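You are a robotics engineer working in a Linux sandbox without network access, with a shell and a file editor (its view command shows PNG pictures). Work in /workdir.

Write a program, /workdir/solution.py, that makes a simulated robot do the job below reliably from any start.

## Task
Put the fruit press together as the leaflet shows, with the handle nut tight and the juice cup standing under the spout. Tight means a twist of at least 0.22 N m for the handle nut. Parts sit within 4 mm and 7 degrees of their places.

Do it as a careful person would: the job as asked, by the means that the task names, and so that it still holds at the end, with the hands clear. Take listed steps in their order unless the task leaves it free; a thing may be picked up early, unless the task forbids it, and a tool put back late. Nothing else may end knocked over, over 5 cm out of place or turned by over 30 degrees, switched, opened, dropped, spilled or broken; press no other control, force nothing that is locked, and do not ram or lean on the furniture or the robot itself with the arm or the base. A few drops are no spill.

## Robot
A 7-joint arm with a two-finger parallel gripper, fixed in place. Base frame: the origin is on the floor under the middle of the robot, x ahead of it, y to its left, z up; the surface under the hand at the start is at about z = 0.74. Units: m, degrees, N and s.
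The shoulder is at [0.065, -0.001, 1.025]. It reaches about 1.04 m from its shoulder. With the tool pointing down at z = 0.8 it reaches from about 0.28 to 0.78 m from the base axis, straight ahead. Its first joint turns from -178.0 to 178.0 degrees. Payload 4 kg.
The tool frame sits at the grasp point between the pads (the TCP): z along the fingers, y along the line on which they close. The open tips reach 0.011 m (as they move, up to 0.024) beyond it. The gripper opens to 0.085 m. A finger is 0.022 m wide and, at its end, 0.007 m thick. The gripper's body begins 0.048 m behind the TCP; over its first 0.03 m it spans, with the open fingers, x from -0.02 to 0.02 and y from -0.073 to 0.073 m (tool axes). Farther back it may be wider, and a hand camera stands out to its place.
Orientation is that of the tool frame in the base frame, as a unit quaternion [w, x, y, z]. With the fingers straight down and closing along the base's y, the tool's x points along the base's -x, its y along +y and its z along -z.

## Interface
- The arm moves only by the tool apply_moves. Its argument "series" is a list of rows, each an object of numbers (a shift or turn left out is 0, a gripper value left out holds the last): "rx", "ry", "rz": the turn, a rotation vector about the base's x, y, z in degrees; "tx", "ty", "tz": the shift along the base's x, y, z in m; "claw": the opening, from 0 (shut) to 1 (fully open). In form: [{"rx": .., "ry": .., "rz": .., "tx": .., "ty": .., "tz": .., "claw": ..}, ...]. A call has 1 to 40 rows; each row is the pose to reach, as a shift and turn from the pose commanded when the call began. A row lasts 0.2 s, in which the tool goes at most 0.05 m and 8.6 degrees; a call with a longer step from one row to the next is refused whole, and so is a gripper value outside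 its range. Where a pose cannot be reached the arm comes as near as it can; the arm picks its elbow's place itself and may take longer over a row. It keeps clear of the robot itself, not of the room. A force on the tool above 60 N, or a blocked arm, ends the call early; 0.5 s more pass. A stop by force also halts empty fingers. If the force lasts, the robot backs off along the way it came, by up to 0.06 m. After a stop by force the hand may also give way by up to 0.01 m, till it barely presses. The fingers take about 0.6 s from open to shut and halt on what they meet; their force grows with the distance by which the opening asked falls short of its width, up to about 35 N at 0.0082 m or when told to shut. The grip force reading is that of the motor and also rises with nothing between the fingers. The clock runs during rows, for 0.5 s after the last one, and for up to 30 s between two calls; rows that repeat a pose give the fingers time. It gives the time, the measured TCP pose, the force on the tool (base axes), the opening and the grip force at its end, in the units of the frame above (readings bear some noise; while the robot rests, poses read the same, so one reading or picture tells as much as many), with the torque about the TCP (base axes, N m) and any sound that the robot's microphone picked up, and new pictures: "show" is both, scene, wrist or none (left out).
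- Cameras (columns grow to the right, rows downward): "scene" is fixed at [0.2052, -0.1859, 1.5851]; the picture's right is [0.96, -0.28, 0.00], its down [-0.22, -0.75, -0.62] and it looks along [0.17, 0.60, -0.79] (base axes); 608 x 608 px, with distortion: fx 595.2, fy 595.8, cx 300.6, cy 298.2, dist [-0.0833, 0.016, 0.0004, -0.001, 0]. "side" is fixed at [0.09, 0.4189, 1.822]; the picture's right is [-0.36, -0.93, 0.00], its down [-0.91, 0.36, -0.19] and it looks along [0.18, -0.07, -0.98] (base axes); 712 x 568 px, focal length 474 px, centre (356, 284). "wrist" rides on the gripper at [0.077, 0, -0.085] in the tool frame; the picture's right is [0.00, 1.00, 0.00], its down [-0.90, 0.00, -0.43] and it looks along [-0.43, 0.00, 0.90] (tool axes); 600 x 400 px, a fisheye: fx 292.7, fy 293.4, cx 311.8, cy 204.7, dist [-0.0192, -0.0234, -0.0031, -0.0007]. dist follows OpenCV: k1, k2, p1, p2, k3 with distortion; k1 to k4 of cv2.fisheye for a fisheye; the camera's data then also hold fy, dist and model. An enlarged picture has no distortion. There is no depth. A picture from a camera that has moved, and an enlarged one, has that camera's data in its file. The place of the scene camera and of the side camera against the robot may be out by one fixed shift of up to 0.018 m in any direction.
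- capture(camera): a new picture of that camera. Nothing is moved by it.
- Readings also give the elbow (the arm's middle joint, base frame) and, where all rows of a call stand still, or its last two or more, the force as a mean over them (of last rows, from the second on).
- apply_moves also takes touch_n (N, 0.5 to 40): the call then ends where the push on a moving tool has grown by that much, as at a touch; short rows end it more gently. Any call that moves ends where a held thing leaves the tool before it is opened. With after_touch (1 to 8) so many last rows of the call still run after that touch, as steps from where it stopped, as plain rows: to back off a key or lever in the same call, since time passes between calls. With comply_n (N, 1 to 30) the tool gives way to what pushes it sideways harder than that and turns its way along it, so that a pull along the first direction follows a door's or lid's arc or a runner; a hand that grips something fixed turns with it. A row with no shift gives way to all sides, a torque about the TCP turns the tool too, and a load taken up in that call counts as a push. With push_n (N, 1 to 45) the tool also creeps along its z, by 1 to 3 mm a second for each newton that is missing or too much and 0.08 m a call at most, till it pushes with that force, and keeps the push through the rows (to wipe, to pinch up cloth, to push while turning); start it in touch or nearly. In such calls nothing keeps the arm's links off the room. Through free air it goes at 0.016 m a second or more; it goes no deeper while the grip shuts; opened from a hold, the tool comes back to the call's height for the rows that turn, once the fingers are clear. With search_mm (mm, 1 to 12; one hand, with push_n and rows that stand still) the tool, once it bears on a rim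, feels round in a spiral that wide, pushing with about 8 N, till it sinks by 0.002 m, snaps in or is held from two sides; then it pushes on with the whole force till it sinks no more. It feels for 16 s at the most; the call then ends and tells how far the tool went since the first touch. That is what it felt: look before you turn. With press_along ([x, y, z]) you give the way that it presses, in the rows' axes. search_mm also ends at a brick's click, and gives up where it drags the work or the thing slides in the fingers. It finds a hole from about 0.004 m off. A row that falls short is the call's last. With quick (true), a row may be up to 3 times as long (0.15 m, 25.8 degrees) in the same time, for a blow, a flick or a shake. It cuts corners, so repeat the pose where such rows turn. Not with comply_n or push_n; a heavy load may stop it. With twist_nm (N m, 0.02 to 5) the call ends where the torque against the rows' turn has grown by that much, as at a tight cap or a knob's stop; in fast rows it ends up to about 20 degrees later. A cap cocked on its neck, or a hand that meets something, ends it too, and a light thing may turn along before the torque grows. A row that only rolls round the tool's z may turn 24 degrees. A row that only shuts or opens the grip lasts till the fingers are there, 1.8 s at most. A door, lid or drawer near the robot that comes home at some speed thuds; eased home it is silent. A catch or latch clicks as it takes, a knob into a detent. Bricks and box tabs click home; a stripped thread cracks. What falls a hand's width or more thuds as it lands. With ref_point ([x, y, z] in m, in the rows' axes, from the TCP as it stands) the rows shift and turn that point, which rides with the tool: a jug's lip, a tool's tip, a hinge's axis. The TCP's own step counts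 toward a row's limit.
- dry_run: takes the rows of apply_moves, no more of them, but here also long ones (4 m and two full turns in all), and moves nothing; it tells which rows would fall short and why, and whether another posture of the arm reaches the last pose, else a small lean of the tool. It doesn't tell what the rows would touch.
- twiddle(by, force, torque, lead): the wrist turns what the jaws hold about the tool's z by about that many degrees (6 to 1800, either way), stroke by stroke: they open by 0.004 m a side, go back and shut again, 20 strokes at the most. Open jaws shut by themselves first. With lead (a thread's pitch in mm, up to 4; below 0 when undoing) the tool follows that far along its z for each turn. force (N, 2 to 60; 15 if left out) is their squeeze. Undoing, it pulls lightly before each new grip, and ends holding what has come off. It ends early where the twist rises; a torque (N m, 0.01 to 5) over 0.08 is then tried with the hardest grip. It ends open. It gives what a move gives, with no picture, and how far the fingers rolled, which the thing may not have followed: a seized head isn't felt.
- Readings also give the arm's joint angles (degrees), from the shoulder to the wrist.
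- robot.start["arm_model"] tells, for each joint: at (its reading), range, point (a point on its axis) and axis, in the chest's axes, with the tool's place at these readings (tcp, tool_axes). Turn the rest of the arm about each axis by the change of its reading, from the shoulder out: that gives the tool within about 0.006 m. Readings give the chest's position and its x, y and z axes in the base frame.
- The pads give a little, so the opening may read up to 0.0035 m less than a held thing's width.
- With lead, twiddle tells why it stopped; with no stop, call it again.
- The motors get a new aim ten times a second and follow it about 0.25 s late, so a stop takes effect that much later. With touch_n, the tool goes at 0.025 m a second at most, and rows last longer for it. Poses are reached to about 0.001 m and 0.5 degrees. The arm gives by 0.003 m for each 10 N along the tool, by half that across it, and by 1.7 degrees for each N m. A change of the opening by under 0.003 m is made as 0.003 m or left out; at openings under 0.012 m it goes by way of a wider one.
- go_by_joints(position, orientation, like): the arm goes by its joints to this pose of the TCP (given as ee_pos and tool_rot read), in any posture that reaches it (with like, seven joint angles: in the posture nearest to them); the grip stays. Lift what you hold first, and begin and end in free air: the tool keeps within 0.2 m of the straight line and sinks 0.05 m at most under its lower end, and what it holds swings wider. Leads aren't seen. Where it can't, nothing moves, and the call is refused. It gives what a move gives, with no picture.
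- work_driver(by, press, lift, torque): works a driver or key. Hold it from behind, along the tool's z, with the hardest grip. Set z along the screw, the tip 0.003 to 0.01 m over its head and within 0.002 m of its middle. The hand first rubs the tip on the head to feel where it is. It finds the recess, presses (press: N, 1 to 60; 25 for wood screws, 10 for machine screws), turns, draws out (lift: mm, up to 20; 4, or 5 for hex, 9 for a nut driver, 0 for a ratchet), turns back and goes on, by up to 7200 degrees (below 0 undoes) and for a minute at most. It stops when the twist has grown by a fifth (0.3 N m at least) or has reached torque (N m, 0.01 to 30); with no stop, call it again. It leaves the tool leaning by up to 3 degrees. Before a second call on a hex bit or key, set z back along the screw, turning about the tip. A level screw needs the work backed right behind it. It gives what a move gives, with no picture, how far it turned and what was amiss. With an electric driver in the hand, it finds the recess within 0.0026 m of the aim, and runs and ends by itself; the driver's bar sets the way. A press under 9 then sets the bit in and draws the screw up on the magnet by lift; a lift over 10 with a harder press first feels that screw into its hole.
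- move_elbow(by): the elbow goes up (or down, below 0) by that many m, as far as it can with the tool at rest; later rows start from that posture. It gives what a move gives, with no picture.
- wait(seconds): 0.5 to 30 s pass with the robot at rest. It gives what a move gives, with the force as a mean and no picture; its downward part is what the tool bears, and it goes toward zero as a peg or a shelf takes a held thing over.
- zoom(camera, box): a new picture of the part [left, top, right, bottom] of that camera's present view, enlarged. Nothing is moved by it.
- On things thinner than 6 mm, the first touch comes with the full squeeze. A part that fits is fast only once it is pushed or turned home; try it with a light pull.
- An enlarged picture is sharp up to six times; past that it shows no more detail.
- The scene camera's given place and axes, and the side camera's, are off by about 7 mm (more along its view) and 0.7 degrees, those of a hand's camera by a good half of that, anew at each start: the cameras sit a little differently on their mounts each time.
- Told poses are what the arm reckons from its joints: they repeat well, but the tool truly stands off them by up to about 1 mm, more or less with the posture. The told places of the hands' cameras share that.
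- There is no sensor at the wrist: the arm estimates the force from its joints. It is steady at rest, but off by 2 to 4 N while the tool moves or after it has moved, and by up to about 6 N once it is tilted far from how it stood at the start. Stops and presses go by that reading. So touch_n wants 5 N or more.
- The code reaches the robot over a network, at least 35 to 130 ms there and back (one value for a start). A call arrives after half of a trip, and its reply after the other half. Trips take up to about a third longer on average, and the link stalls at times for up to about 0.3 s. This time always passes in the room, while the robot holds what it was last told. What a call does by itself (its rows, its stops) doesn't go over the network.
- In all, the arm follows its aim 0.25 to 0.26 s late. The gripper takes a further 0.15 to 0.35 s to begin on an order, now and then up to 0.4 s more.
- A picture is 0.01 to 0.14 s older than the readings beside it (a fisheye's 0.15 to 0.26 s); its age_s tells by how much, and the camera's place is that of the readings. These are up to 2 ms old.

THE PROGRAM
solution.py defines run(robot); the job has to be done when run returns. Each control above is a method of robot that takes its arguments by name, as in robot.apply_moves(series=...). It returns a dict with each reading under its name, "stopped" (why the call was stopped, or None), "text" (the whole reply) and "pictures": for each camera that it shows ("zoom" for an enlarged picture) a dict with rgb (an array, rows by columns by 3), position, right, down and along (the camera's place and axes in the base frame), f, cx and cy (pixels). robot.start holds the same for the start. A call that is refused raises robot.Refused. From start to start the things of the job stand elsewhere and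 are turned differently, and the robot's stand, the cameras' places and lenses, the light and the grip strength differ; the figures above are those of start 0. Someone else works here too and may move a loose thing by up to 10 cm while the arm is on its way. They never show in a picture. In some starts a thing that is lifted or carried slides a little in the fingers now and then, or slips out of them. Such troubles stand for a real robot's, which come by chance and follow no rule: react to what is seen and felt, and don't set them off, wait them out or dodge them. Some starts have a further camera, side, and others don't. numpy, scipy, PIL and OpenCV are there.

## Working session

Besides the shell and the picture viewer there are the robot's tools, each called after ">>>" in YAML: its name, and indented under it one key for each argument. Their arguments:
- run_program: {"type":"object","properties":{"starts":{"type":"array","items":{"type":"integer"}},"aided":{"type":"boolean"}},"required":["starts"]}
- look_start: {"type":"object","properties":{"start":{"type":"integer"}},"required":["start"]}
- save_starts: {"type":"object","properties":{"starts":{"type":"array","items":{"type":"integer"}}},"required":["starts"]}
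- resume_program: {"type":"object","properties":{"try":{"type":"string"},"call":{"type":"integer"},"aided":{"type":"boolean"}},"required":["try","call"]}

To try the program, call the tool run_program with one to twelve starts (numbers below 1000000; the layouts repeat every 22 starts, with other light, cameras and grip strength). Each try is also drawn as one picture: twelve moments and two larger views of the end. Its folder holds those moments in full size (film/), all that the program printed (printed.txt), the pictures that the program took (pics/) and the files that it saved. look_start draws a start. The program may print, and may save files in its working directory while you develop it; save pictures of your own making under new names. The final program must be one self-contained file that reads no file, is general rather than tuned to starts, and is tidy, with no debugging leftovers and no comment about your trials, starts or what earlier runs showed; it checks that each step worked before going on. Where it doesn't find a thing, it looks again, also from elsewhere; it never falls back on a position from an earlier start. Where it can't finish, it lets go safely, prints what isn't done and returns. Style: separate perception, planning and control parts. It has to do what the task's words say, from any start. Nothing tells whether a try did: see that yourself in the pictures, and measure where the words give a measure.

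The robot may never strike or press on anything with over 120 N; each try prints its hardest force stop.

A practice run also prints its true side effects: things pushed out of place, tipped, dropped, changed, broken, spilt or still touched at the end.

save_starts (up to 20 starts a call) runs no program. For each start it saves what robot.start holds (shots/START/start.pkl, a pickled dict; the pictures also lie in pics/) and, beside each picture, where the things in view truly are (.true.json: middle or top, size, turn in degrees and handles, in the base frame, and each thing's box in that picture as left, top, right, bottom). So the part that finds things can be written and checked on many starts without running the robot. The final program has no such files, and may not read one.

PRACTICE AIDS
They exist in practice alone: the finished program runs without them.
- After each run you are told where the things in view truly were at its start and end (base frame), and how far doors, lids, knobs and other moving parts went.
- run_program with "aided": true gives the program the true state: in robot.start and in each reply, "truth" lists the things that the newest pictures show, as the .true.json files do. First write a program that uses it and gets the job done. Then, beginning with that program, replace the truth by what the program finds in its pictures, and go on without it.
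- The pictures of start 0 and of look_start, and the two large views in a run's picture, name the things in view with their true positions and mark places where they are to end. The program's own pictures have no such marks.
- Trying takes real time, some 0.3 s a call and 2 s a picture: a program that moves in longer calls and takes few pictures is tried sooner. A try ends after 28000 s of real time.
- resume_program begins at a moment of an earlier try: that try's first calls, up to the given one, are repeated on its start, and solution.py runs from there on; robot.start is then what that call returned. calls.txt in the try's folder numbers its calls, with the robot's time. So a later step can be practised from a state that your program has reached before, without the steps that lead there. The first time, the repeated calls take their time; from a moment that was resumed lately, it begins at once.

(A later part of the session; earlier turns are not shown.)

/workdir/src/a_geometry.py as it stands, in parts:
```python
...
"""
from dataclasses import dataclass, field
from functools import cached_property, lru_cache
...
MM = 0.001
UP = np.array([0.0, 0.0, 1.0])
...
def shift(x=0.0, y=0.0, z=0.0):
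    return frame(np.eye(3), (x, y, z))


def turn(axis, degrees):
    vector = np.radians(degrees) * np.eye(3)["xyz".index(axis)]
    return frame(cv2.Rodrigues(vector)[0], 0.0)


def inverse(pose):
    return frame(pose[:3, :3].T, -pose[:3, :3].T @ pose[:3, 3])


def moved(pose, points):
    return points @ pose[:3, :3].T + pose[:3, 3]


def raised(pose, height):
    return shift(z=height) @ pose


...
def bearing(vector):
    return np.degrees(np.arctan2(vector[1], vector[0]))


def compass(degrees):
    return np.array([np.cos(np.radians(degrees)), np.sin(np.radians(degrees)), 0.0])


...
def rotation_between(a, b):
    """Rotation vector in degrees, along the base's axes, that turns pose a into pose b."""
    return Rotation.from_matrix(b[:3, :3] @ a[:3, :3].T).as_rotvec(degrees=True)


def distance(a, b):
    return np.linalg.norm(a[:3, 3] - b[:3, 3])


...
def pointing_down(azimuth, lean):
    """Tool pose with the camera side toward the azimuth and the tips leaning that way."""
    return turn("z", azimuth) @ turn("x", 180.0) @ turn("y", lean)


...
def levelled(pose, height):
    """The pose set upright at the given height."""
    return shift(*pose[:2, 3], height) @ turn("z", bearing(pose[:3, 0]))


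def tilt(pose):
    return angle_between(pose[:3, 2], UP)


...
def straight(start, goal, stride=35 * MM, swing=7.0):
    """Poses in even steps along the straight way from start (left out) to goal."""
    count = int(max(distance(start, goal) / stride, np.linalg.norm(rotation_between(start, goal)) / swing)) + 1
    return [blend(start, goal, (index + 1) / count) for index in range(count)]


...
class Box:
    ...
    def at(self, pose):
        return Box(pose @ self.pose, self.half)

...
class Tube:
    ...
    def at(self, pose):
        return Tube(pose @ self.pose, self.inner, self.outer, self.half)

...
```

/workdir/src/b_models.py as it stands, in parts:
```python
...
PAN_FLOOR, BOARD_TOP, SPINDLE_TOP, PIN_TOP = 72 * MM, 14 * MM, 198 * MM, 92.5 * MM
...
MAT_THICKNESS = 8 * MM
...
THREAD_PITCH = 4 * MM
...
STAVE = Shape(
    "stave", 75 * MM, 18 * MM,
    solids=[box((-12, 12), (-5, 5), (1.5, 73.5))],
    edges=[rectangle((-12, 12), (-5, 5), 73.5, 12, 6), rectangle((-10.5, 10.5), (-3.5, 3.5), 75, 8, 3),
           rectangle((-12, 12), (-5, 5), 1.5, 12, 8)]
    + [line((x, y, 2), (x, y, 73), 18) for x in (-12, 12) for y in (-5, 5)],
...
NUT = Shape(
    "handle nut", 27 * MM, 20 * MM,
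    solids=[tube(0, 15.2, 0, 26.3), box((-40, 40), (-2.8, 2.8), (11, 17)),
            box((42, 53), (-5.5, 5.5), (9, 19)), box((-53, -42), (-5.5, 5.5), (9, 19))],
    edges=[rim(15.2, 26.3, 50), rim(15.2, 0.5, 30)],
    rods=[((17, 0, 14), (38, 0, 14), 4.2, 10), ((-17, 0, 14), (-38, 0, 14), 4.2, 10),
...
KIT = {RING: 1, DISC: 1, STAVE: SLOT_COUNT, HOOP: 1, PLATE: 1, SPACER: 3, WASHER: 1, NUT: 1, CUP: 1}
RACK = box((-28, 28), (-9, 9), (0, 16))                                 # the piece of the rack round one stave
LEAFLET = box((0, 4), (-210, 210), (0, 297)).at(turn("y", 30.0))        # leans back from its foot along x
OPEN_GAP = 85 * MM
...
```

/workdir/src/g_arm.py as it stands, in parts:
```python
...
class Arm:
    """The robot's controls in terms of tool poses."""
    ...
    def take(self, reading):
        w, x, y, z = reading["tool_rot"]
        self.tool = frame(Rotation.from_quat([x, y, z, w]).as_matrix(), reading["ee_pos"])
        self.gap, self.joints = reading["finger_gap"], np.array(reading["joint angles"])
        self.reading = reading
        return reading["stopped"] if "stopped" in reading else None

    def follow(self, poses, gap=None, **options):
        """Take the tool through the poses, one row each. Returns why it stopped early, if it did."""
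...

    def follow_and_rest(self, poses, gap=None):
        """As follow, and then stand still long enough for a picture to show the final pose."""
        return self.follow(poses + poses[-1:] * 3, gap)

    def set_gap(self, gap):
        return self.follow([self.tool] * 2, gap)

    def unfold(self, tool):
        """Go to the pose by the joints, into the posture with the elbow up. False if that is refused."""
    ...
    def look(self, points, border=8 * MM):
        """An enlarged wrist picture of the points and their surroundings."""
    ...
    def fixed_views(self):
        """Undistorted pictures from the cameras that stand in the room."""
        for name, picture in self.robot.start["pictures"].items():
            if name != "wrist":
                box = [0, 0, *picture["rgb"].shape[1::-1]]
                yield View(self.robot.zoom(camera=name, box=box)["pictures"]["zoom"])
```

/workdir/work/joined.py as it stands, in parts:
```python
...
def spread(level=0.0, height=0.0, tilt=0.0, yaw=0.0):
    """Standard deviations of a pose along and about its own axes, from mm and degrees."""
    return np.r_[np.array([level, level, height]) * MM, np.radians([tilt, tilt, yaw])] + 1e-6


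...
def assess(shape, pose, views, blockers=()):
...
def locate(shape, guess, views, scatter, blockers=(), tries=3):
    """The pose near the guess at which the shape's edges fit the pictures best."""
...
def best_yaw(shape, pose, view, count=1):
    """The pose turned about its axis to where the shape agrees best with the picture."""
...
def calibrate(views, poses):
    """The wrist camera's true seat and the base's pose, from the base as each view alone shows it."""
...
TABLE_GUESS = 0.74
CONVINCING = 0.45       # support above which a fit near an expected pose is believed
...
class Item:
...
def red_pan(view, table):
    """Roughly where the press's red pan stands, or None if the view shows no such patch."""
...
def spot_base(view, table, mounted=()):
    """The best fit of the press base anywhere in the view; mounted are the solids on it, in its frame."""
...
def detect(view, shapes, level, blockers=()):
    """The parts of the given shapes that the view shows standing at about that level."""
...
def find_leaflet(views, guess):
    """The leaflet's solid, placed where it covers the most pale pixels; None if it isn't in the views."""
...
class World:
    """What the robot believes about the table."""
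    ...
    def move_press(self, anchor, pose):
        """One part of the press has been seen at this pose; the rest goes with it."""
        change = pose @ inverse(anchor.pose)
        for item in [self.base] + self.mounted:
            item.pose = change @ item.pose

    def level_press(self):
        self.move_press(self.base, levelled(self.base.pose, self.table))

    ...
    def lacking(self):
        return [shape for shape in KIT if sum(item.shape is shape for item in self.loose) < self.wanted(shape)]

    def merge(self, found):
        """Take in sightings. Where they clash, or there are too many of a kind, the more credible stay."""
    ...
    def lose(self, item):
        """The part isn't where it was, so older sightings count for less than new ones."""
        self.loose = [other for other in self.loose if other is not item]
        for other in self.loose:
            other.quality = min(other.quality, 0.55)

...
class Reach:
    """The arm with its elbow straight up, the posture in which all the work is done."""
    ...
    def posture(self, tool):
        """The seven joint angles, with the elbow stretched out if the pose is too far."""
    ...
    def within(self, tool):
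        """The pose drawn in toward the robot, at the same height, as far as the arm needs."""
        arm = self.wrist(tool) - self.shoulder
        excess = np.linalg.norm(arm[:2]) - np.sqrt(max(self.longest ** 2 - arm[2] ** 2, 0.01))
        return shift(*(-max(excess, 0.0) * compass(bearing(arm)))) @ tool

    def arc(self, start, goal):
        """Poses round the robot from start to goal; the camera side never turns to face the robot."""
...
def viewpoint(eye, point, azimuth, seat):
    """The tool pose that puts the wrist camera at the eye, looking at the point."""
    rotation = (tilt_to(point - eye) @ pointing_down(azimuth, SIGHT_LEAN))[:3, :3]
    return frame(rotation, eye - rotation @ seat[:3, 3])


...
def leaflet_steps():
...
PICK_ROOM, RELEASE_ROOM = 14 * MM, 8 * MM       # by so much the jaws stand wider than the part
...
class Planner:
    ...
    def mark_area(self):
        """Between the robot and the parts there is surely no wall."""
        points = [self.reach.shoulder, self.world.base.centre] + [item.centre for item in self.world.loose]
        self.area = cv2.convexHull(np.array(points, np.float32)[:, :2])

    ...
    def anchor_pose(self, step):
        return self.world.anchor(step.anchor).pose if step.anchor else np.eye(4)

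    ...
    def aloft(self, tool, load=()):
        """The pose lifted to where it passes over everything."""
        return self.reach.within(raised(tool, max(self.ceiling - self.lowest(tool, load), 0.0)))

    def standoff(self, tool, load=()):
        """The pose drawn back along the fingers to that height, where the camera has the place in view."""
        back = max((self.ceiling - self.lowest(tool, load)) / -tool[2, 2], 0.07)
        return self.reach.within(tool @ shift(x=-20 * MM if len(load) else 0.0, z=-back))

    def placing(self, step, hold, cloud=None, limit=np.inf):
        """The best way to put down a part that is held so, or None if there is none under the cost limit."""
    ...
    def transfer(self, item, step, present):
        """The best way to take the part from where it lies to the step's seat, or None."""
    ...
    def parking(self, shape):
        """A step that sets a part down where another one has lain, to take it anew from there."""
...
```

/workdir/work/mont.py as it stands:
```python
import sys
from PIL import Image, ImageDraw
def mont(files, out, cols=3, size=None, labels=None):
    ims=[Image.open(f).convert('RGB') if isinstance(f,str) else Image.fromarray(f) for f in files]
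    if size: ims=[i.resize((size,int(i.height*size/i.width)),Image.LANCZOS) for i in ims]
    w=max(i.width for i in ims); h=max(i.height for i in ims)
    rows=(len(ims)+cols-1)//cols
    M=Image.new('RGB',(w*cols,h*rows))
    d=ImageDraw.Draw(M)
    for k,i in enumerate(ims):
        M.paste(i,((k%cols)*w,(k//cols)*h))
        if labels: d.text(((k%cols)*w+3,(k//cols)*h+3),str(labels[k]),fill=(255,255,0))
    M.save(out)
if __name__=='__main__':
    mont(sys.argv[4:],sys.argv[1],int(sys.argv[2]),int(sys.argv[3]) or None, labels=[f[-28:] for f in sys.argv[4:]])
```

View /workdir/work/m.png

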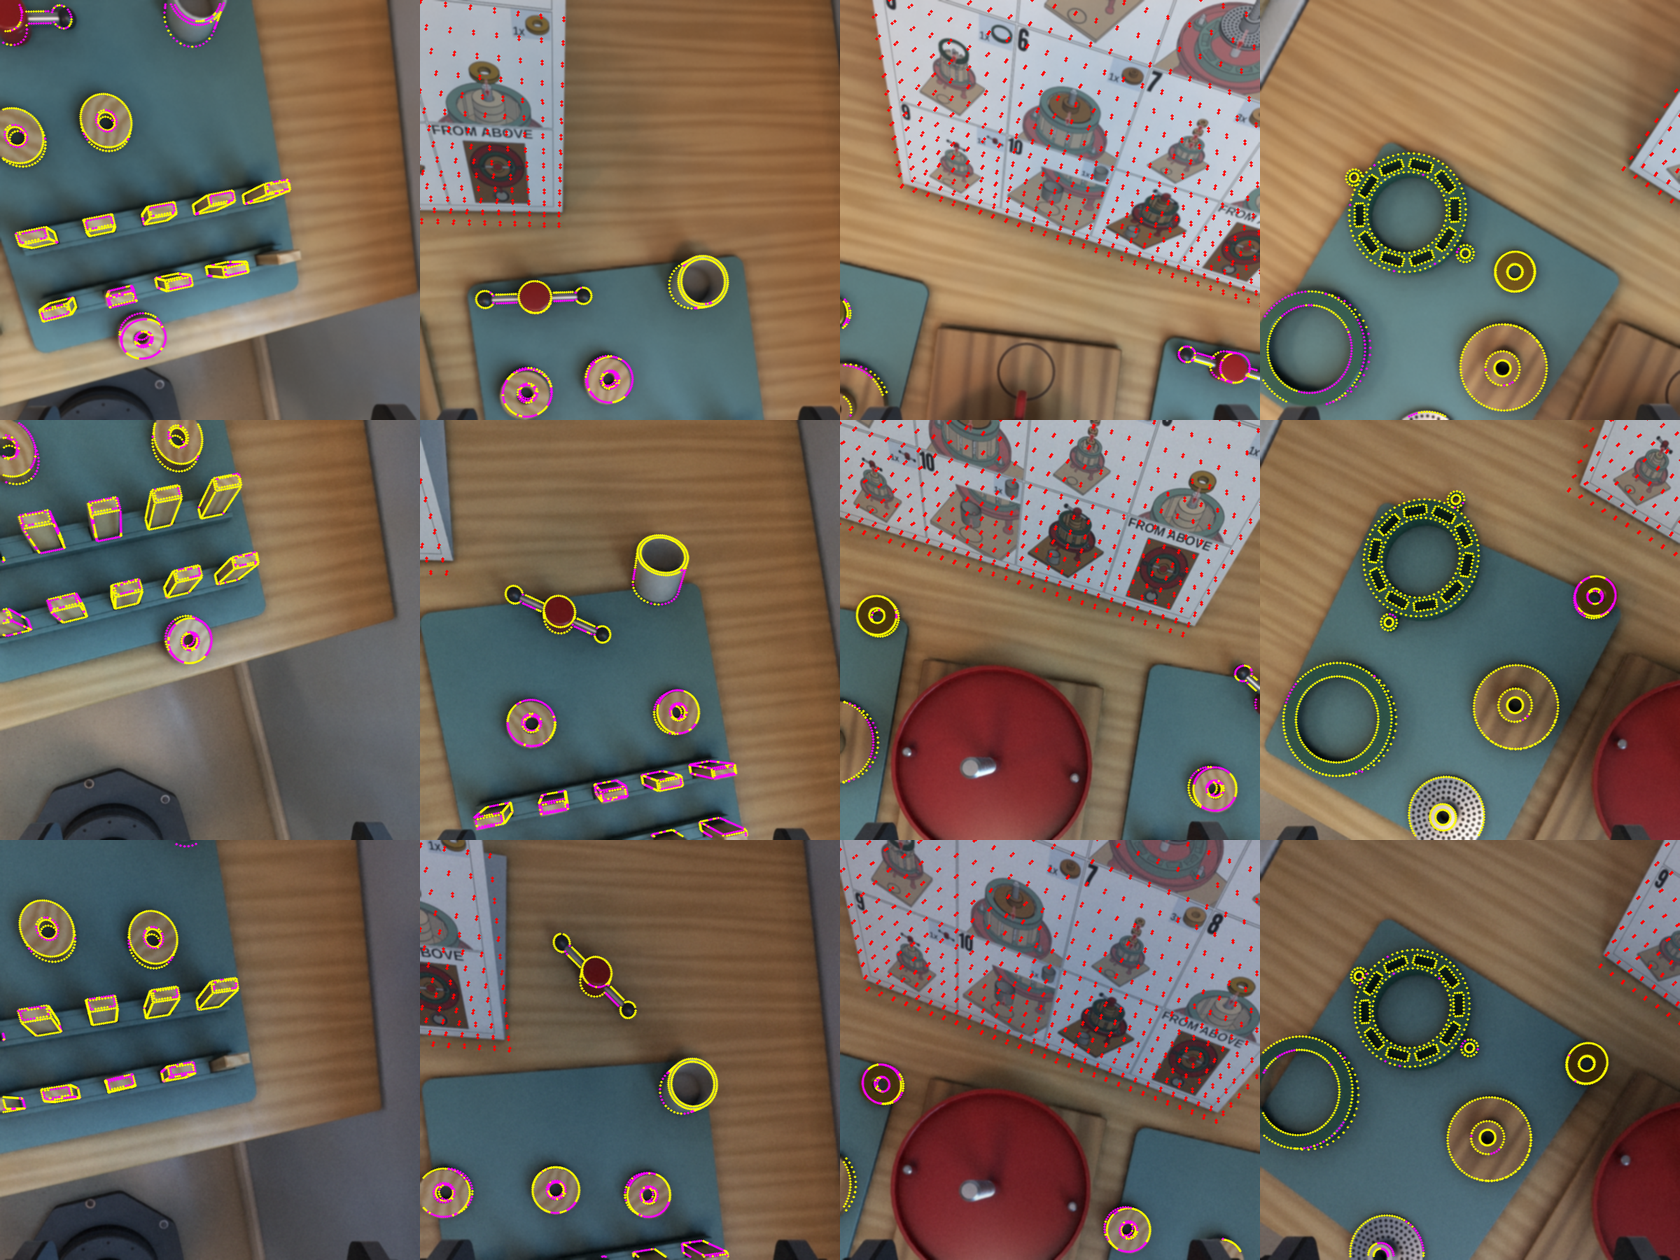

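```bash
cd /workdir/src; cat > h_task.py <<'E'


# ======================================================================================
# Control: the job
# ======================================================================================

class Setback(Exception):
    """This attempt at a step has failed; another may work."""


class Unfinished(Exception):
    """The job can't be finished."""


# Places to look at, as (metres farther out, degrees to the left) from the press, seen from the robot.
NEAR_TILES = [(-0.05, -24), (-0.03, -46), (0.18, -30), (0.22, -3), (0.22, 20), (0.15, 38), (-0.02, 27)]
MORE_TILES = [(0.05, 50), (0.33, 30), (0.1, 12), (-0.14, 5), (0.08, -15), (0.32, -18), (0.1, -44), (-0.14, -40)]

TOUCH = 8.0             # N
ATTEMPTS = 6


class Assembler:
    def __init__(self, robot):
        self.arm = Arm(robot)
        self.reach = self.arm.reach
        self.world = self.planner = None
        self.held = None        # the plan for the part in the hand

    # ---- moving

    def move(self, poses, gap=None, rest=False):
        """Go through free air."""
        stopped = self.arm.follow(poses + poses[-1:] * 3 * rest, gap)
        self.check_grip()
        if stopped:
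            raise Setback(f"the arm {stopped}")

    def check_grip(self):
        if self.held and self.arm.gap < self.held.hold.width - 6 * MM:
            name, self.held = self.held.step.shape.name, None
            raise Setback(f"the {name} slipped out of the hand")

    @property
    def load(self):
        return [moved(inverse(self.held.hold.pose), self.held.step.shape.hull)] if self.held else []

    def rise(self):
        """Go straight up, gently at first, till the hand and its load pass over everything."""
        top = self.planner.aloft(self.arm.tool, self.load)
        if top[2, 3] > self.arm.tool[2, 3] + 3 * MM:
            clear = self.reach.within(raised(self.arm.tool, min(top[2, 3] - self.arm.tool[2, 3], 24 * MM)))
            self.move(straight(self.arm.tool, clear, 6 * MM) + straight(clear, top, 30 * MM))

    def travel(self, goal, gap=None):
        """Go over everything to a pose that is high enough itself, and come to rest there."""
        self.rise()
        if not self.held and abs(self.arm.joints[2]) > 45.0:
            self.arm.unfold(self.arm.tool)
        self.move(self.reach.arc(self.arm.tool, goal), gap, rest=True)

    def feel(self, *legs):
        """Go along (pose, stride) legs, ending at the first touch. Returns whether there was one."""
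        poses = [self.arm.tool]
        for goal, stride in legs:
            poses += straight(poses[-1], goal, stride)
        touched = self.arm.follow(poses[1:], touch_n=TOUCH)
        self.check_grip()
        return bool(touched)

    # ---- looking

    def view_from(self, eye, point, yaw=0.0):
        return self.reach.within(viewpoint(eye, point, self.reach.azimuth(eye) + yaw, self.arm.seat))

    def go_to_view(self, goal):
        """Change between view poses before anything is known about the table."""
        if abs(self.arm.joints[2]) < 30.0 and abs(self.arm.joints[6]) < 140.0 or not self.arm.unfold(goal):
            self.move(self.reach.arc(self.arm.tool, goal), OPEN_GAP, rest=True)

    def pan_guesses(self):
        """Places where the press may stand: from the room's cameras, then from a sweep with the hand's."""
        yield from (red_pan(view, TABLE_GUESS) for view in self.arm.fixed_views())
        ahead = self.reach.azimuth(self.arm.tool[:3, 3])
        for aside in (0.0, 35.0, 70.0, -35.0):
            point = self.reach.point(ahead + aside, 0.55, TABLE_GUESS)
            self.go_to_view(self.view_from(self.reach.point(ahead + aside, 0.45, TABLE_GUESS + 0.48), point))
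            yield red_pan(self.arm.look(point, 0.25), TABLE_GUESS)

    def calibrate_at(self, pan):
        """View the press from four sides. That gives both its pose and the wrist camera's true seat."""
        views, fits = [], []
        for yaw, side, slant in ((0, 180, 15), (100, -90, 20), (0, 0, 10), (-100, 90, 20)):
            way = np.cos(np.radians(slant)) * UP + np.sin(np.radians(slant)) * compass(self.reach.azimuth(pan) + side)
            goal = self.view_from(pan + 0.36 * way, pan, yaw)
            if views:
                self.move(self.reach.arc(self.arm.tool, goal), rest=True)
            else:
                self.go_to_view(goal)
            views.append(self.arm.look(pan, 0.15 if fits else 0.18))
            fits.append(spot_base(views[-1], TABLE_GUESS))
            if fits[-1].support < CONVINCING:
                return None, fits[-1]
            pan = fits[-1].pose[:3, 3] + PAN_FLOOR * UP
        return calibrate(views, [fit.pose for fit in fits])

    def find_press(self):
        for pan in self.pan_guesses():
            for _ in range(2 if pan is not None else 0):
                mount, fit = self.calibrate_at(pan)
                if mount is None:
                    break
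                if fit.support > CONVINCING:
                    self.arm.mount, self.world = mount, World(fit.pose)
                    self.planner = Planner(self.world, self.reach)
                    return
        raise Unfinished("the press base wasn't found")

    def look_at_tile(self, outward, leftward):
        centre, table = self.world.base.centre, self.world.table
        azimuth, radius = self.reach.azimuth(centre), self.reach.radius(centre)
        point = self.reach.point(azimuth + leftward, radius + outward, table)
        toward_middle = self.reach.point(azimuth, radius - 0.08, table) - point
        eye = point + toward_middle * max(0.15, 1 - 0.3 / np.linalg.norm(toward_middle)) + 0.46 * UP
        self.travel(self.view_from(eye, point), OPEN_GAP)
        return self.arm.look(point, 0.19)

    def take_in(self, view, shapes):
        blockers = [solid for item in [self.world.base] + self.world.mounted for solid in item.solids]
        self.world.merge(detect(view, shapes, self.world.table + 0.75 * MAT_THICKNESS, blockers))

    def survey(self):
        """Look over the table for the parts, the rack and the leaflet."""
        world, views = self.world, []
        for tile in NEAR_TILES:
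            views.append(self.look_at_tile(*tile))
            self.take_in(views[-1], KIT)
        azimuth, radius = self.reach.azimuth(world.base.centre), self.reach.radius(world.base.centre)
        leaflet = find_leaflet(views, shift(*self.reach.point(azimuth, radius + 0.2, world.table)) @ turn("z", azimuth))
        world.fixtures = [RACK.at(item.pose) for item in world.loose if item.shape is STAVE] + [leaflet] * bool(leaflet)
        self.planner.mark_area()

    def search(self, shape):
        """Look all over the table until a part of this kind shows."""
        for tile in NEAR_TILES + MORE_TILES:
            self.take_in(self.look_at_tile(*tile), self.world.lacking())
            if any(item.shape is shape for item in self.world.loose):
                return
        raise Unfinished(f"no {shape.name} was found")

    def refit(self, item, views, scatter):
        """Bring a loose part's pose up to date. False if the last view doesn't show it there."""
        blockers = self.world.blockers(item.centre, without=item)
        fit = locate(item.shape, item.pose, views, scatter, blockers)
        if assess(item.shape, fit.pose, views[-1:], blockers).support < CONVINCING:
            return False
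        item.pose, item.quality = fit.pose, 1.0
        if tilt(fit.pose) < 2.0:
            item.pose = shift(*item.centre) @ turn("z", bearing(fit.pose[:3, 0])) @ shift(z=-item.shape.height / 2)
        return True

    def held_solids(self):
        if not self.held:
            return []
        return [solid.at(self.arm.tool @ inverse(self.held.hold.pose)) for solid in self.held.step.shape.solids]

    def refit_press(self, shape, views):
        """Bring the press's pose up to date by one of its parts. False if that isn't where it was."""
        self.world.level_press()
        anchor = self.world.anchor(shape)
        blockers = self.world.blockers(anchor.centre, without=anchor) + self.held_solids()
        fit = locate(shape, anchor.pose, views, spread(1.5, 0.5, 0.1, 0.7), blockers, tries=2)
        last = assess(shape, fit.pose, views[-1:], blockers)
        if last.support < 0.8 * CONVINCING and last.seen > 40:
            return False
        self.world.move_press(anchor, fit.pose)
        return True

    def find_moved_press(self):
        world = self.world
        for outward, leftward in ((0.0, 0.0), (0.05, 15.0), (0.05, -15.0)):
            view = self.look_at_tile(outward, leftward)
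            mounted = [solid.at(inverse(world.base.pose)) for item in world.mounted for solid in item.solids]
            fit = spot_base(view, world.table, mounted)
            if fit.support > CONVINCING:
                world.move_press(world.base, levelled(fit.pose, world.table))
                return
        raise Unfinished("the press is lost from sight")

    def refit_held(self, view):
        """Measure how the part sits in the fingers. False if the view doesn't show it there."""
        shape, hold = self.held.step.shape, self.held.hold
        for scatter in (spread(1.2, 1.2, 2.5, 1.5), spread(4, 5, 9, 4)):
            fit = locate(shape, view.tool @ inverse(hold.pose), [view], scatter)
            if fit.support > CONVINCING:
                self.held.hold = replace(hold, pose=inverse(fit.pose) @ view.tool)
                return True
        return False

    # ---- picking up

    def choose(self, step):
        """A loose part for the step, with a plan for it."""
        if not any(item.shape is step.shape for item in self.world.loose):
            self.search(step.shape)
        items = [item for item in self.world.loose if item.shape is step.shape]
        items.sort(key=lambda item: (len(item.missed), np.linalg.norm(item.centre - self.world.base.centre)))
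        for goal in (step, self.planner.parking(step.shape)):
            for item in items:
                plan = self.planner.transfer(item, goal, self.arm.tool)
                if plan:
                    return item, plan
        raise Unfinished(f"the hand can't get at the {step.shape.name}")

    def approach(self, step):
        """Bring the open hand to just above a part, and follow the part if it has been moved."""
        arm, planner = self.arm, self.planner
        for _ in range(ATTEMPTS):
            item, plan = self.choose(step)
            self.travel(planner.standoff(item.pose @ plan.hold.pose), plan.hold.width + PICK_ROOM)
            views = [arm.look(item.hull, 20 * MM)]
            if self.refit(item, views, spread(3, 2.5, 0.7 if item.shape is STAVE else 5, 4)):
                plan = planner.transfer(item, plan.step, arm.tool)
                if plan is None:
                    continue
                grip = item.pose @ plan.hold.pose
                if np.linalg.norm(rotation_between(arm.tool, grip)) > 10.0:
                    self.travel(planner.standoff(grip), plan.hold.width + PICK_ROOM)
                hover = grip @ shift(z=-(plan.hold.depth + 12 * MM) / -grip[2, 2])
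                self.move(straight(arm.tool, hover, 25 * MM), rest=True)
                views.append(arm.look(item.hull))
                if self.refit(item, views, spread(1.5, 1.5, 0.7 if item.shape is STAVE else 2, 2)):
                    return item, plan
                self.move(straight(arm.tool, planner.standoff(grip)), rest=True)
            self.world.lose(item)
            self.take_in(arm.look(item.centre, 0.14), [item.shape])
        raise Setback(f"the {step.shape.name} isn't where it was seen")

    def pick(self, step):
        item, plan = self.approach(step)
        arm, hold = self.arm, plan.hold
        grip = item.pose @ hold.pose
        item.missed.append(grip)
        above = grip @ shift(z=-(hold.depth + 4 * MM) / -grip[2, 2])
        if self.feel((above, 5 * MM), (grip @ shift(z=-4 * MM), 4 * MM), (grip, 2 * MM)):
            if distance(arm.tool, grip) > 0.4 * hold.depth:
                raise Setback(f"the fingers met something on the way down to the {item.shape.name}")
            self.move([arm.tool @ shift(z=-1.5 * MM)])
        arm.set_gap(0.0)
        if not -5 * MM < arm.gap - hold.width < 3 * MM:
            arm.set_gap(hold.width + PICK_ROOM)
            raise Setback(f"the fingers didn't close on the {item.shape.name}")
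        pose = inverse(item.pose) @ arm.tool
        pose = pose @ shift(y=(inverse(pose) @ hold.pose)[1, 3])        # the jaws centre the part
        self.held = replace(plan, hold=replace(hold, pose=pose))
        self.world.loose.remove(item)
        self.world.vacated.append(item)

    # ---- putting down

    def seat_pose(self):
        return self.planner.anchor_pose(self.held.step) @ self.held.seat

    def tool_over_seat(self, height=0.0):
        """The tool pose that has the held part this high above its seat."""
        return raised(self.seat_pose(), height) @ self.held.hold.pose

    def hover_height(self):
        return self.held.step.entry + 9 * MM

    def look_at_seat(self, earlier=()):
        """Measure the held part and the press in one picture. None if the press isn't where it was."""
        step = self.held.step
        points = [moved(self.arm.tool, self.load[0])]
        if step.anchor:
            points.append(moved(self.world.anchor(step.anchor).pose, step.anchor.edges[0][::5, :3]))
        view = self.arm.look(np.vstack(points), 4 * MM)
        if not self.refit_held(view) and not self.refit_held(self.arm.look(points[0], 15 * MM)):
            raise Setback(f"it isn't clear how the {step.shape.name} sits in the hand")
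        return view if not step.anchor or self.refit_press(step.anchor, [*earlier, view]) else None

    def line_up(self):
        """Bring the held part to just above where it goes in."""
        step = self.held.step
        for _ in range(4):
            self.travel(self.planner.standoff(self.tool_over_seat(), self.load))
            planned = self.tool_over_seat()
            view = self.look_at_seat()
            if view is None:
                self.find_moved_press()
            now = self.tool_over_seat()
            if distance(planned, now) > 3 * MM or np.linalg.norm(rotation_between(planned, now)) > 3.0:
                self.held = self.planner.placing(step, self.held.hold) or self.held
            if view is None or np.linalg.norm(rotation_between(self.arm.tool, self.tool_over_seat())) > 20.0:
                continue
            hover = self.outside(self.tool_over_seat(self.hover_height()))
            above = raised(hover, max(self.arm.tool[2, 3] - hover[2, 3] - 15 * MM, 0.0))
            self.move(straight(self.arm.tool, self.reach.within(above), 20 * MM)
                      + straight(self.reach.within(above), hover, 20 * MM), rest=True)
            if self.look_at_seat([view]):
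                return
        raise Setback(f"the {step.shape.name} couldn't be lined up")

    def outside(self, tool):
        """The pose moved out in front of the press by as much as the step's part slides in."""
        return shift(*(-self.held.step.slide * self.planner.anchor_pose(self.held.step)[:3, 1])) @ tool

    def height_over_seat(self):
        return self.arm.tool[2, 3] - self.tool_over_seat()[2, 3]

    def lower(self):
        """Take the part down into its seat. False if it is held up on the way."""
        step, drop = self.held.step, self.held.drop
        if step.slide:
            self.feel((self.outside(self.tool_over_seat(4 * MM)), 3 * MM),
                      (self.outside(self.tool_over_seat(-3 * MM)), 1.5 * MM))
            skim = self.height_over_seat() + 1.5 * MM
            if skim > 5 * MM or self.feel((self.outside(self.tool_over_seat(skim)), 2 * MM),
                                          (self.tool_over_seat(skim), 3 * MM)):
                return False
            self.feel((self.tool_over_seat(skim - 2.5 * MM), 1.5 * MM))
            return True
        end = drop if drop else -2 * MM
        legs = [(step.entry + 4 * MM, 3 * MM), (step.entry - 5 * MM, 1.5 * MM), (end + 5 * MM, 5 * MM)]
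        legs = [leg for leg in legs if leg[0] > end + 4 * MM] + [(end, 1.5 * MM)]
        self.move([self.tool_over_seat(self.hover_height())])
        self.feel(*((self.tool_over_seat(height), stride) for height, stride in legs))
        return self.height_over_seat() < drop + 2.5 * MM

    def let_go(self):
        plan, self.held = self.held, None
        self.arm.set_gap(plan.hold.width + RELEASE_ROOM)

    def screw_down(self):
        self.move([self.tool_over_seat(self.hover_height())])
        entry = self.held.step.entry
        self.feel((self.tool_over_seat(entry + 3 * MM), 3 * MM), (self.tool_over_seat(entry - 8 * MM), 1.5 * MM))
        print("nut at", self.height_over_seat(), entry)
        for _ in range(3):
            self.arm.take(self.arm.robot.twiddle(by=1080, force=20, torque=0.35, lead=THREAD_PITCH / MM))
            print(self.arm.reading["text"], self.height_over_seat())
            if self.height_over_seat() < 2 * MM:
                break
        return True

    def place(self):
        """Put the held part in its seat and see that it sits there. False if it was only set aside."""
        step = self.held.step
        for _ in range(3):
            self.line_up()
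            if self.screw_down() if step.upright else self.lower():
                break
            print(f"The {step.shape.name} was held up {self.height_over_seat() / MM:.0f} mm above its seat.")
        else:
            raise Setback(f"the {step.shape.name} doesn't go in")
        item, tool = Item(step.shape, self.seat_pose()), self.arm.tool
        self.let_go()
        if not step.anchor:
            self.world.loose.append(item)
            return False
        self.travel(self.planner.standoff(tool))
        self.confirm(item, step)
        return True

    def confirm(self, item, step):
        """Count the part as mounted if a picture shows it in its seat."""
        world, seat = self.world, inverse(self.planner.anchor_pose(step)) @ item.pose
        view = self.arm.look(np.vstack([item.hull, world.anchor(step.anchor).centre]), 25 * MM)
        item.pose = self.planner.anchor_pose(step) @ seat
        if step.shape is NUT:
            item.pose = best_yaw(NUT, item.pose, view)[0]
        fit = locate(item.shape, item.pose, [view], spread(1, 1, 1.5, 1.5), world.blockers(item.centre))
        found = Item(item.shape, fit.pose)
        offset = found.centre - item.centre
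        if fit.support > 0.8 * CONVINCING and np.linalg.norm(offset * [1, 1, 0.6]) < 3 * MM and tilt(fit.pose) < 6.0:
            world.mounted.append(item)
            return
        if fit.support > CONVINCING:
            world.loose.append(found)
        raise Setback(f"the {item.shape.name} doesn't sit in its place")

    # ---- the job

    def carry_out(self, step):
        for _ in range(ATTEMPTS):
            try:
                if not self.held:
                    self.pick(step)
                if self.place():
                    return
            except Setback as setback:
                print(f"Trying again: {setback}.")
        raise Unfinished(f"the {step.shape.name} couldn't be put in its place")

    def assemble(self):
        self.find_press()
        self.survey()
        for step in leaflet_steps():
            self.carry_out(step)
        self.rise()


def run(robot):
    assembler = Assembler(robot)
    try:
        assembler.assemble()
        print("The press is assembled.")
    except (Unfinished, Setback, robot.Refused) as reason:
        print(f"Not finished: {reason}.")
E
sed -i 's/from dataclasses import dataclass, field/from dataclasses import dataclass, field, replace/' a_geometry.py
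python3 - <<'E'
s=open('g_arm.py').read()
a=s.index('    def follow_and_rest'); b=s.index('    def set_gap')
s=s[:a]+s[b:]
open('g_arm.py','w').write(s)
E
cd ../work; cat > t4.py <<'E'
from dev import *
for s in map(int,sys.argv[1:]):
    _,items,lf,base=pickle.load(open(f'w{s}.pkl','rb'))
    W=World(base); R=Reach(pickle.load(open(f'../shots/{s}/start.pkl','rb')))
    byname={k.name:k for k in KIT}
    W.loose=[Item(byname[n],p if tilt(p)>14 else levelled(p,.748)) for n,p in items]
    W.fixtures=[RACK.at(i.pose) for i in W.loose if i.shape is STAVE]+[Box(lf,LEAFLET.half)]
    P=Planner(W,R); P.mark_area(); tool=shift(.3,.3,1.1)@pointing_down(45,0); out=[]
    for step in leaflet_steps():
        its=sorted([i for i in W.loose if i.shape is step.shape],key=lambda i:np.linalg.norm(i.centre-W.base.centre))
        if not its: out.append('none'); continue
        t=time.time(); it=its[0]; p=P.transfer(it,step,tool); tag=''
        if p is None: p=P.transfer(it,P.parking(step.shape),tool); tag='PARK '
        W.loose.remove(it); W.vacated.append(it)
        if p is None: out.append(f'{step.shape.name} FAIL'); W.mounted.append(Item(step.shape,P.anchor_pose(step)@step.seats[0])); continue
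        a=it.pose@p.hold.pose; seat=P.anchor_pose(p.step)@p.seat; b=seat@p.hold.pose; tool=b
        out.append(f"{tag}{step.shape.name.split()[-1]} L{p.hold.lean} lo{p.hold.kind[1]} d{p.drop*1000:.0f} c{p.cost:.1f} j{R.posture(a)[6]:.0f}/{R.posture(b)[6]:.0f} {time.time()-t:.1f}s")
        W.mounted.append(Item(step.shape,seat if not tag else P.anchor_pose(step)@step.seats[0]))
    print(s,' | '.join(out))
E
(python3 t4.py 0 3 7 & python3 t4.py 10 14 17; wait)
```

```text
Traceback (most recent call last):
  File "/workdir/work/t4.py", line 8, in <module>
    P=Planner(W,R); P.mark_area(); tool=shift(.3,.3,1.1)@pointing_down(45,0); out=[]
                    ~~~~~~~~~~~^^
  File "/workdir/work/joined.py", line 1077, in mark_area
    self.area = cv2.convexHull(np.array(points, np.float32)[:, :2])
                ~~~~~~~~~~~~~~^^^^^^^^^^^^^^^^^^^^^^^^^^^^^^^^^^^^^
cv2.error: OpenCV(4.12.0) /io/opencv/modules/imgproc/src/convhull.cpp:143: error: (-215:Assertion failed) total >= 0 && (depth == CV_32F || depth == CV_32S) in function 'convexHull'

Traceback (most recent call last):
  File "/workdir/work/t4.py", line 8, in <module>
    P=Planner(W,R); P.mark_area(); tool=shift(.3,.3,1.1)@pointing_down(45,0); out=[]
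                    ~~~~~~~~~~~^^
  File "/workdir/work/joined.py", line 1077, in mark_area
    self.area = cv2.convexHull(np.array(points, np.float32)[:, :2])
                ~~~~~~~~~~~~~~^^^^^^^^^^^^^^^^^^^^^^^^^^^^^^^^^^^^^
cv2.error: OpenCV(4.12.0) /io/opencv/modules/imgproc/src/convhull.cpp:143: error: (-215:Assertion failed) total >= 0 && (depth == CV_32F || depth == CV_32S) in function 'convexHull'
```

```bash
cd /workdir/work; sed -i 's/cv2.convexHull(np.array(points, np.float32)\[:, :2\])/cv2.convexHull(np.array(points)[:, :2].astype(np.float32))/' ../src/f_plan.py; (python3 t4.py 0 3 7 & python3 t4.py 10 14 17; wait)
```

```text
0 ring L27 lo2 d0 c2.2 j-21/92 0.3s | disc L27 lo11 d0 c1.6 j-110/72 2.4s | stave L-25 lo54 d0 c1.7 j55/-13 0.1s | stave L-25 lo54 d0 c1.7 j48/13 0.1s | stave L-25 lo54 d0 c1.6 j58/37 0.1s | stave L-25 lo54 d0 c1.5 j52/-52 0.1s | stave L-25 lo54 d0 c1.7 j-46/-29 0.1s | stave L-25 lo54 d0 c1.8 j55/-4 0.1s | stave L-25 lo54 d0 c1.7 j68/22 0.1s | stave L-25 lo54 d0 c1.6 j61/46 0.1s | stave L-25 lo54 d0 c1.6 j75/-60 0.1s | stave FAIL | hoop L0 lo6 d0 c1.5 j-63/-6 0.7s | plate L0 lo21 d12 c2.5 j-32/-12 3.5s | block L0 lo9 d0 c0.7 j4/-12 0.5s | block L-15 lo2.5 d0 c1.0 j21/-38 0.2s | block L0 lo6 d0 c0.5 j-17/6 0.1s | washer L10 lo1.3 d0 c1.5 j-18/-38 0.1s | nut L0 lo19.5 d0 c0.8 j-59/6 0.1s | cup L0 lo20 d0 c0.2 j35/9 0.1s
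3 ring L27 lo2 d0 c2.1 j-51/61 0.2s | disc L27 lo11 d0 c1.7 j116/-24 2.0s | stave L27 lo54 d0 c1.7 j-120/-30 0.1s | stave L27 lo54 d0 c1.9 j-126/55 0.1s | stave L-25 lo54 d0 c1.7 j67/49 0.2s | stave L-25 lo54 d0 c1.6 j61/-59 0.1s | stave L27 lo54 d0 c1.7 j-111/-77 0.1s | stave L27 lo54 d0 c1.6 j-117/-8 0.1s | stave L27 lo54 d0 c1.6 j-105/61 0.1s | stave L27 lo54 d0 c2.0 j-111/90 0.1s | stave L-25 lo54 d0 c1.9 j85/82 0.1s | stave L27 lo54 d0 c1.9 j-104/-76 0.1s | hoop L0 lo6 d0 c1.5 j-57/-3 0.5s | plate L0 lo21 d12 c2.5 j-30/-8 2.9s | block L0 lo9 d0 c0.8 j-39/-8 0.7s | block L0 lo6 d0 c0.5 j14/-8 0.2s | block L0 lo6 d0 c0.5 j25/-8 0.1s | washer L0 lo1.3 d4 c1.4 j25/-8 0.1s | PARK nut L35 lo6 d0 c2.3 j-55/97 0.1s | cup L20 lo20 d0 c0.8 j34/36 0.1s
7 ring L35 lo2 d0 c2.4 j42/-93 0.1s | disc L27 lo7.5 d0 c1.3 j-53/15 1.8s | stave L27 lo54 d0 c1.7 j122/-20 0.1s | stave L27 lo54 d0 c1.8 j-124/52 0.1s | stave L27 lo54 d0 c1.9 j124/84 0.1s | stave L-25 lo48 d0 c3.5 j61/82 0.1s | stave L27 lo54 d0 c2.0 j-111/-77 0.1s | stave L27 lo54 d0 c1.6 j-117/-37 0.1s | stave L27 lo54 d0 c1.6 j-106/43 0.1s | stave L27 lo54 d0 c2.0 j-112/90 0.2s | stave L-25 lo54 d0 c1.8 j83/-65 0.1s | stave L27 lo54 d0 c1.6 j-106/-80 0.1s | hoop L0 lo6 d0 c1.5 j-56/-8 0.5s | plate L10 lo21 d12 c2.6 j-33/6 2.5s | block L0 lo9 d0 c0.8 j23/-13 0.5s | block L0 lo6 d0 c0.5 j21/-13 0.2s | block L0 lo6 d0 c0.7 j52/5 0.1s | washer L27 lo1.3 d0 c2.9 j-12/-54 0.1s | PARK nut L20 lo6 d0 c0.7 j53/-3 0.1s | cup L45 lo20 d0 c3.5 j-0/-142 0.1s
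10 ring L27 lo2 d0 c2.2 j-15/90 0.8s | disc L-25 lo11 d0 c1.8 j-8/26 2.7s | stave L-25 lo54 d0 c1.6 j53/-16 0.1s | stave L-25 lo54 d0 c1.7 j-36/10 0.1s | stave L-25 lo54 d0 c1.7 j57/35 0.1s | stave L-25 lo54 d0 c1.6 j49/-54 0.1s | stave L-25 lo54 d0 c1.6 j-39/-31 0.1s | stave L-25 lo54 d0 c1.8 j-32/-7 0.1s | stave L-25 lo54 d0 c1.8 j69/20 0.1s | stave L-25 lo54 d0 c1.7 j62/44 0.1s | stave L-25 lo54 d0 c1.7 j77/-62 0.1s | stave L20 lo60 d0 c1.8 j-92/-82 0.1s | hoop L0 lo6 d0 c1.5 j-66/-9 0.6s | plate L0 lo21 d12 c2.5 j-31/-15 3.5s | block L0 lo9 d0 c0.7 j10/-15 0.5s | block L0 lo6 d0 c0.5 j29/-15 0.2s | block L-15 lo2.5 d0 c1.0 j47/31 0.2s | washer L0 lo1.3 d4 c1.3 j20/3 0.1s | PARK nut L10 lo6 d0 c0.4 j48/1 0.1s | cup L10 lo20 d0 c0.4 j19/33 0.2s
14 ring L27 lo2 d0 c2.0 j-15/44 0.1s | disc L27 lo7.5 d0 c1.2 j-12/3 1.8s | stave L27 lo54 d0 c1.7 j124/-43 0.1s | stave L27 lo54 d0 c1.9 j130/35 0.1s | stave L27 lo54 d0 c2.0 j127/86 0.2s | stave L-25 lo54 d0 c1.7 j53/-68 0.1s | stave L27 lo54 d0 c1.8 j-119/-84 0.1s | stave L27 lo54 d0 c1.7 j-124/-29 0.1s | stave L27 lo54 d0 c1.7 j-114/47 0.1s | stave L27 lo54 d0 c2.0 j-121/82 0.1s | PARK stave L0 lo48 d0 c0.6 j112/-1 0.1s | none | hoop L20 lo3 d0 c1.3 j32/-71 0.3s | plate L10 lo21 d12 c2.7 j-57/1 2.9s | block L0 lo9 d0 c0.9 j41/-17 0.7s | block L0 lo6 d0 c0.5 j6/1 0.2s | block L0 lo6 d0 c0.5 j31/1 0.1s | washer L20 lo1.3 d0 c2.1 j-16/29 0.1s | PARK nut L27 lo6 d0 c1.0 j34/-13 0.1s | cup L10 lo20 d0 c0.5 j21/22 0.1s
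17 ring L27 lo2 d0 c2.1 j10/64 0.2s | disc L27 lo11 d0 c1.6 j117/1 1.7s | stave L27 lo54 d0 c1.6 j-111/-10 0.1s | stave L27 lo54 d0 c1.8 j-117/63 0.1s | stave L-25 lo54 d0 c1.8 j77/58 0.2s | stave L-25 lo54 d0 c1.6 j71/-57 0.1s | stave L27 lo54 d0 c1.5 j-101/-62 0.1s | stave L27 lo54 d0 c1.5 j-106/11 0.1s | stave L27 lo54 d0 c1.6 j-94/65 0.1s | stave L27 lo54 d0 c2.2 j-99/90 0.1s | stave L-33 lo54 d0 c2.1 j82/86 0.1s | stave L27 lo54 d0 c1.8 j-92/-64 0.1s | hoop L0 lo6 d0 c1.4 j-47/-32 0.5s | plate L10 lo21 d12 c2.7 j-58/22 2.6s | block L10 lo6 d0 c0.9 j36/0 0.6s | block L10 lo6 d0 c1.1 j47/21 0.3s | block L10 lo2.5 d0 c0.6 j36/0 0.1s | washer L20 lo1.3 d0 c2.1 j-26/-50 0.1s | PARK nut L20 lo6 d0 c0.6 j-27/-1 0.1s | cup L20 lo20 d0 c0.7 j13/1 0.1s
```

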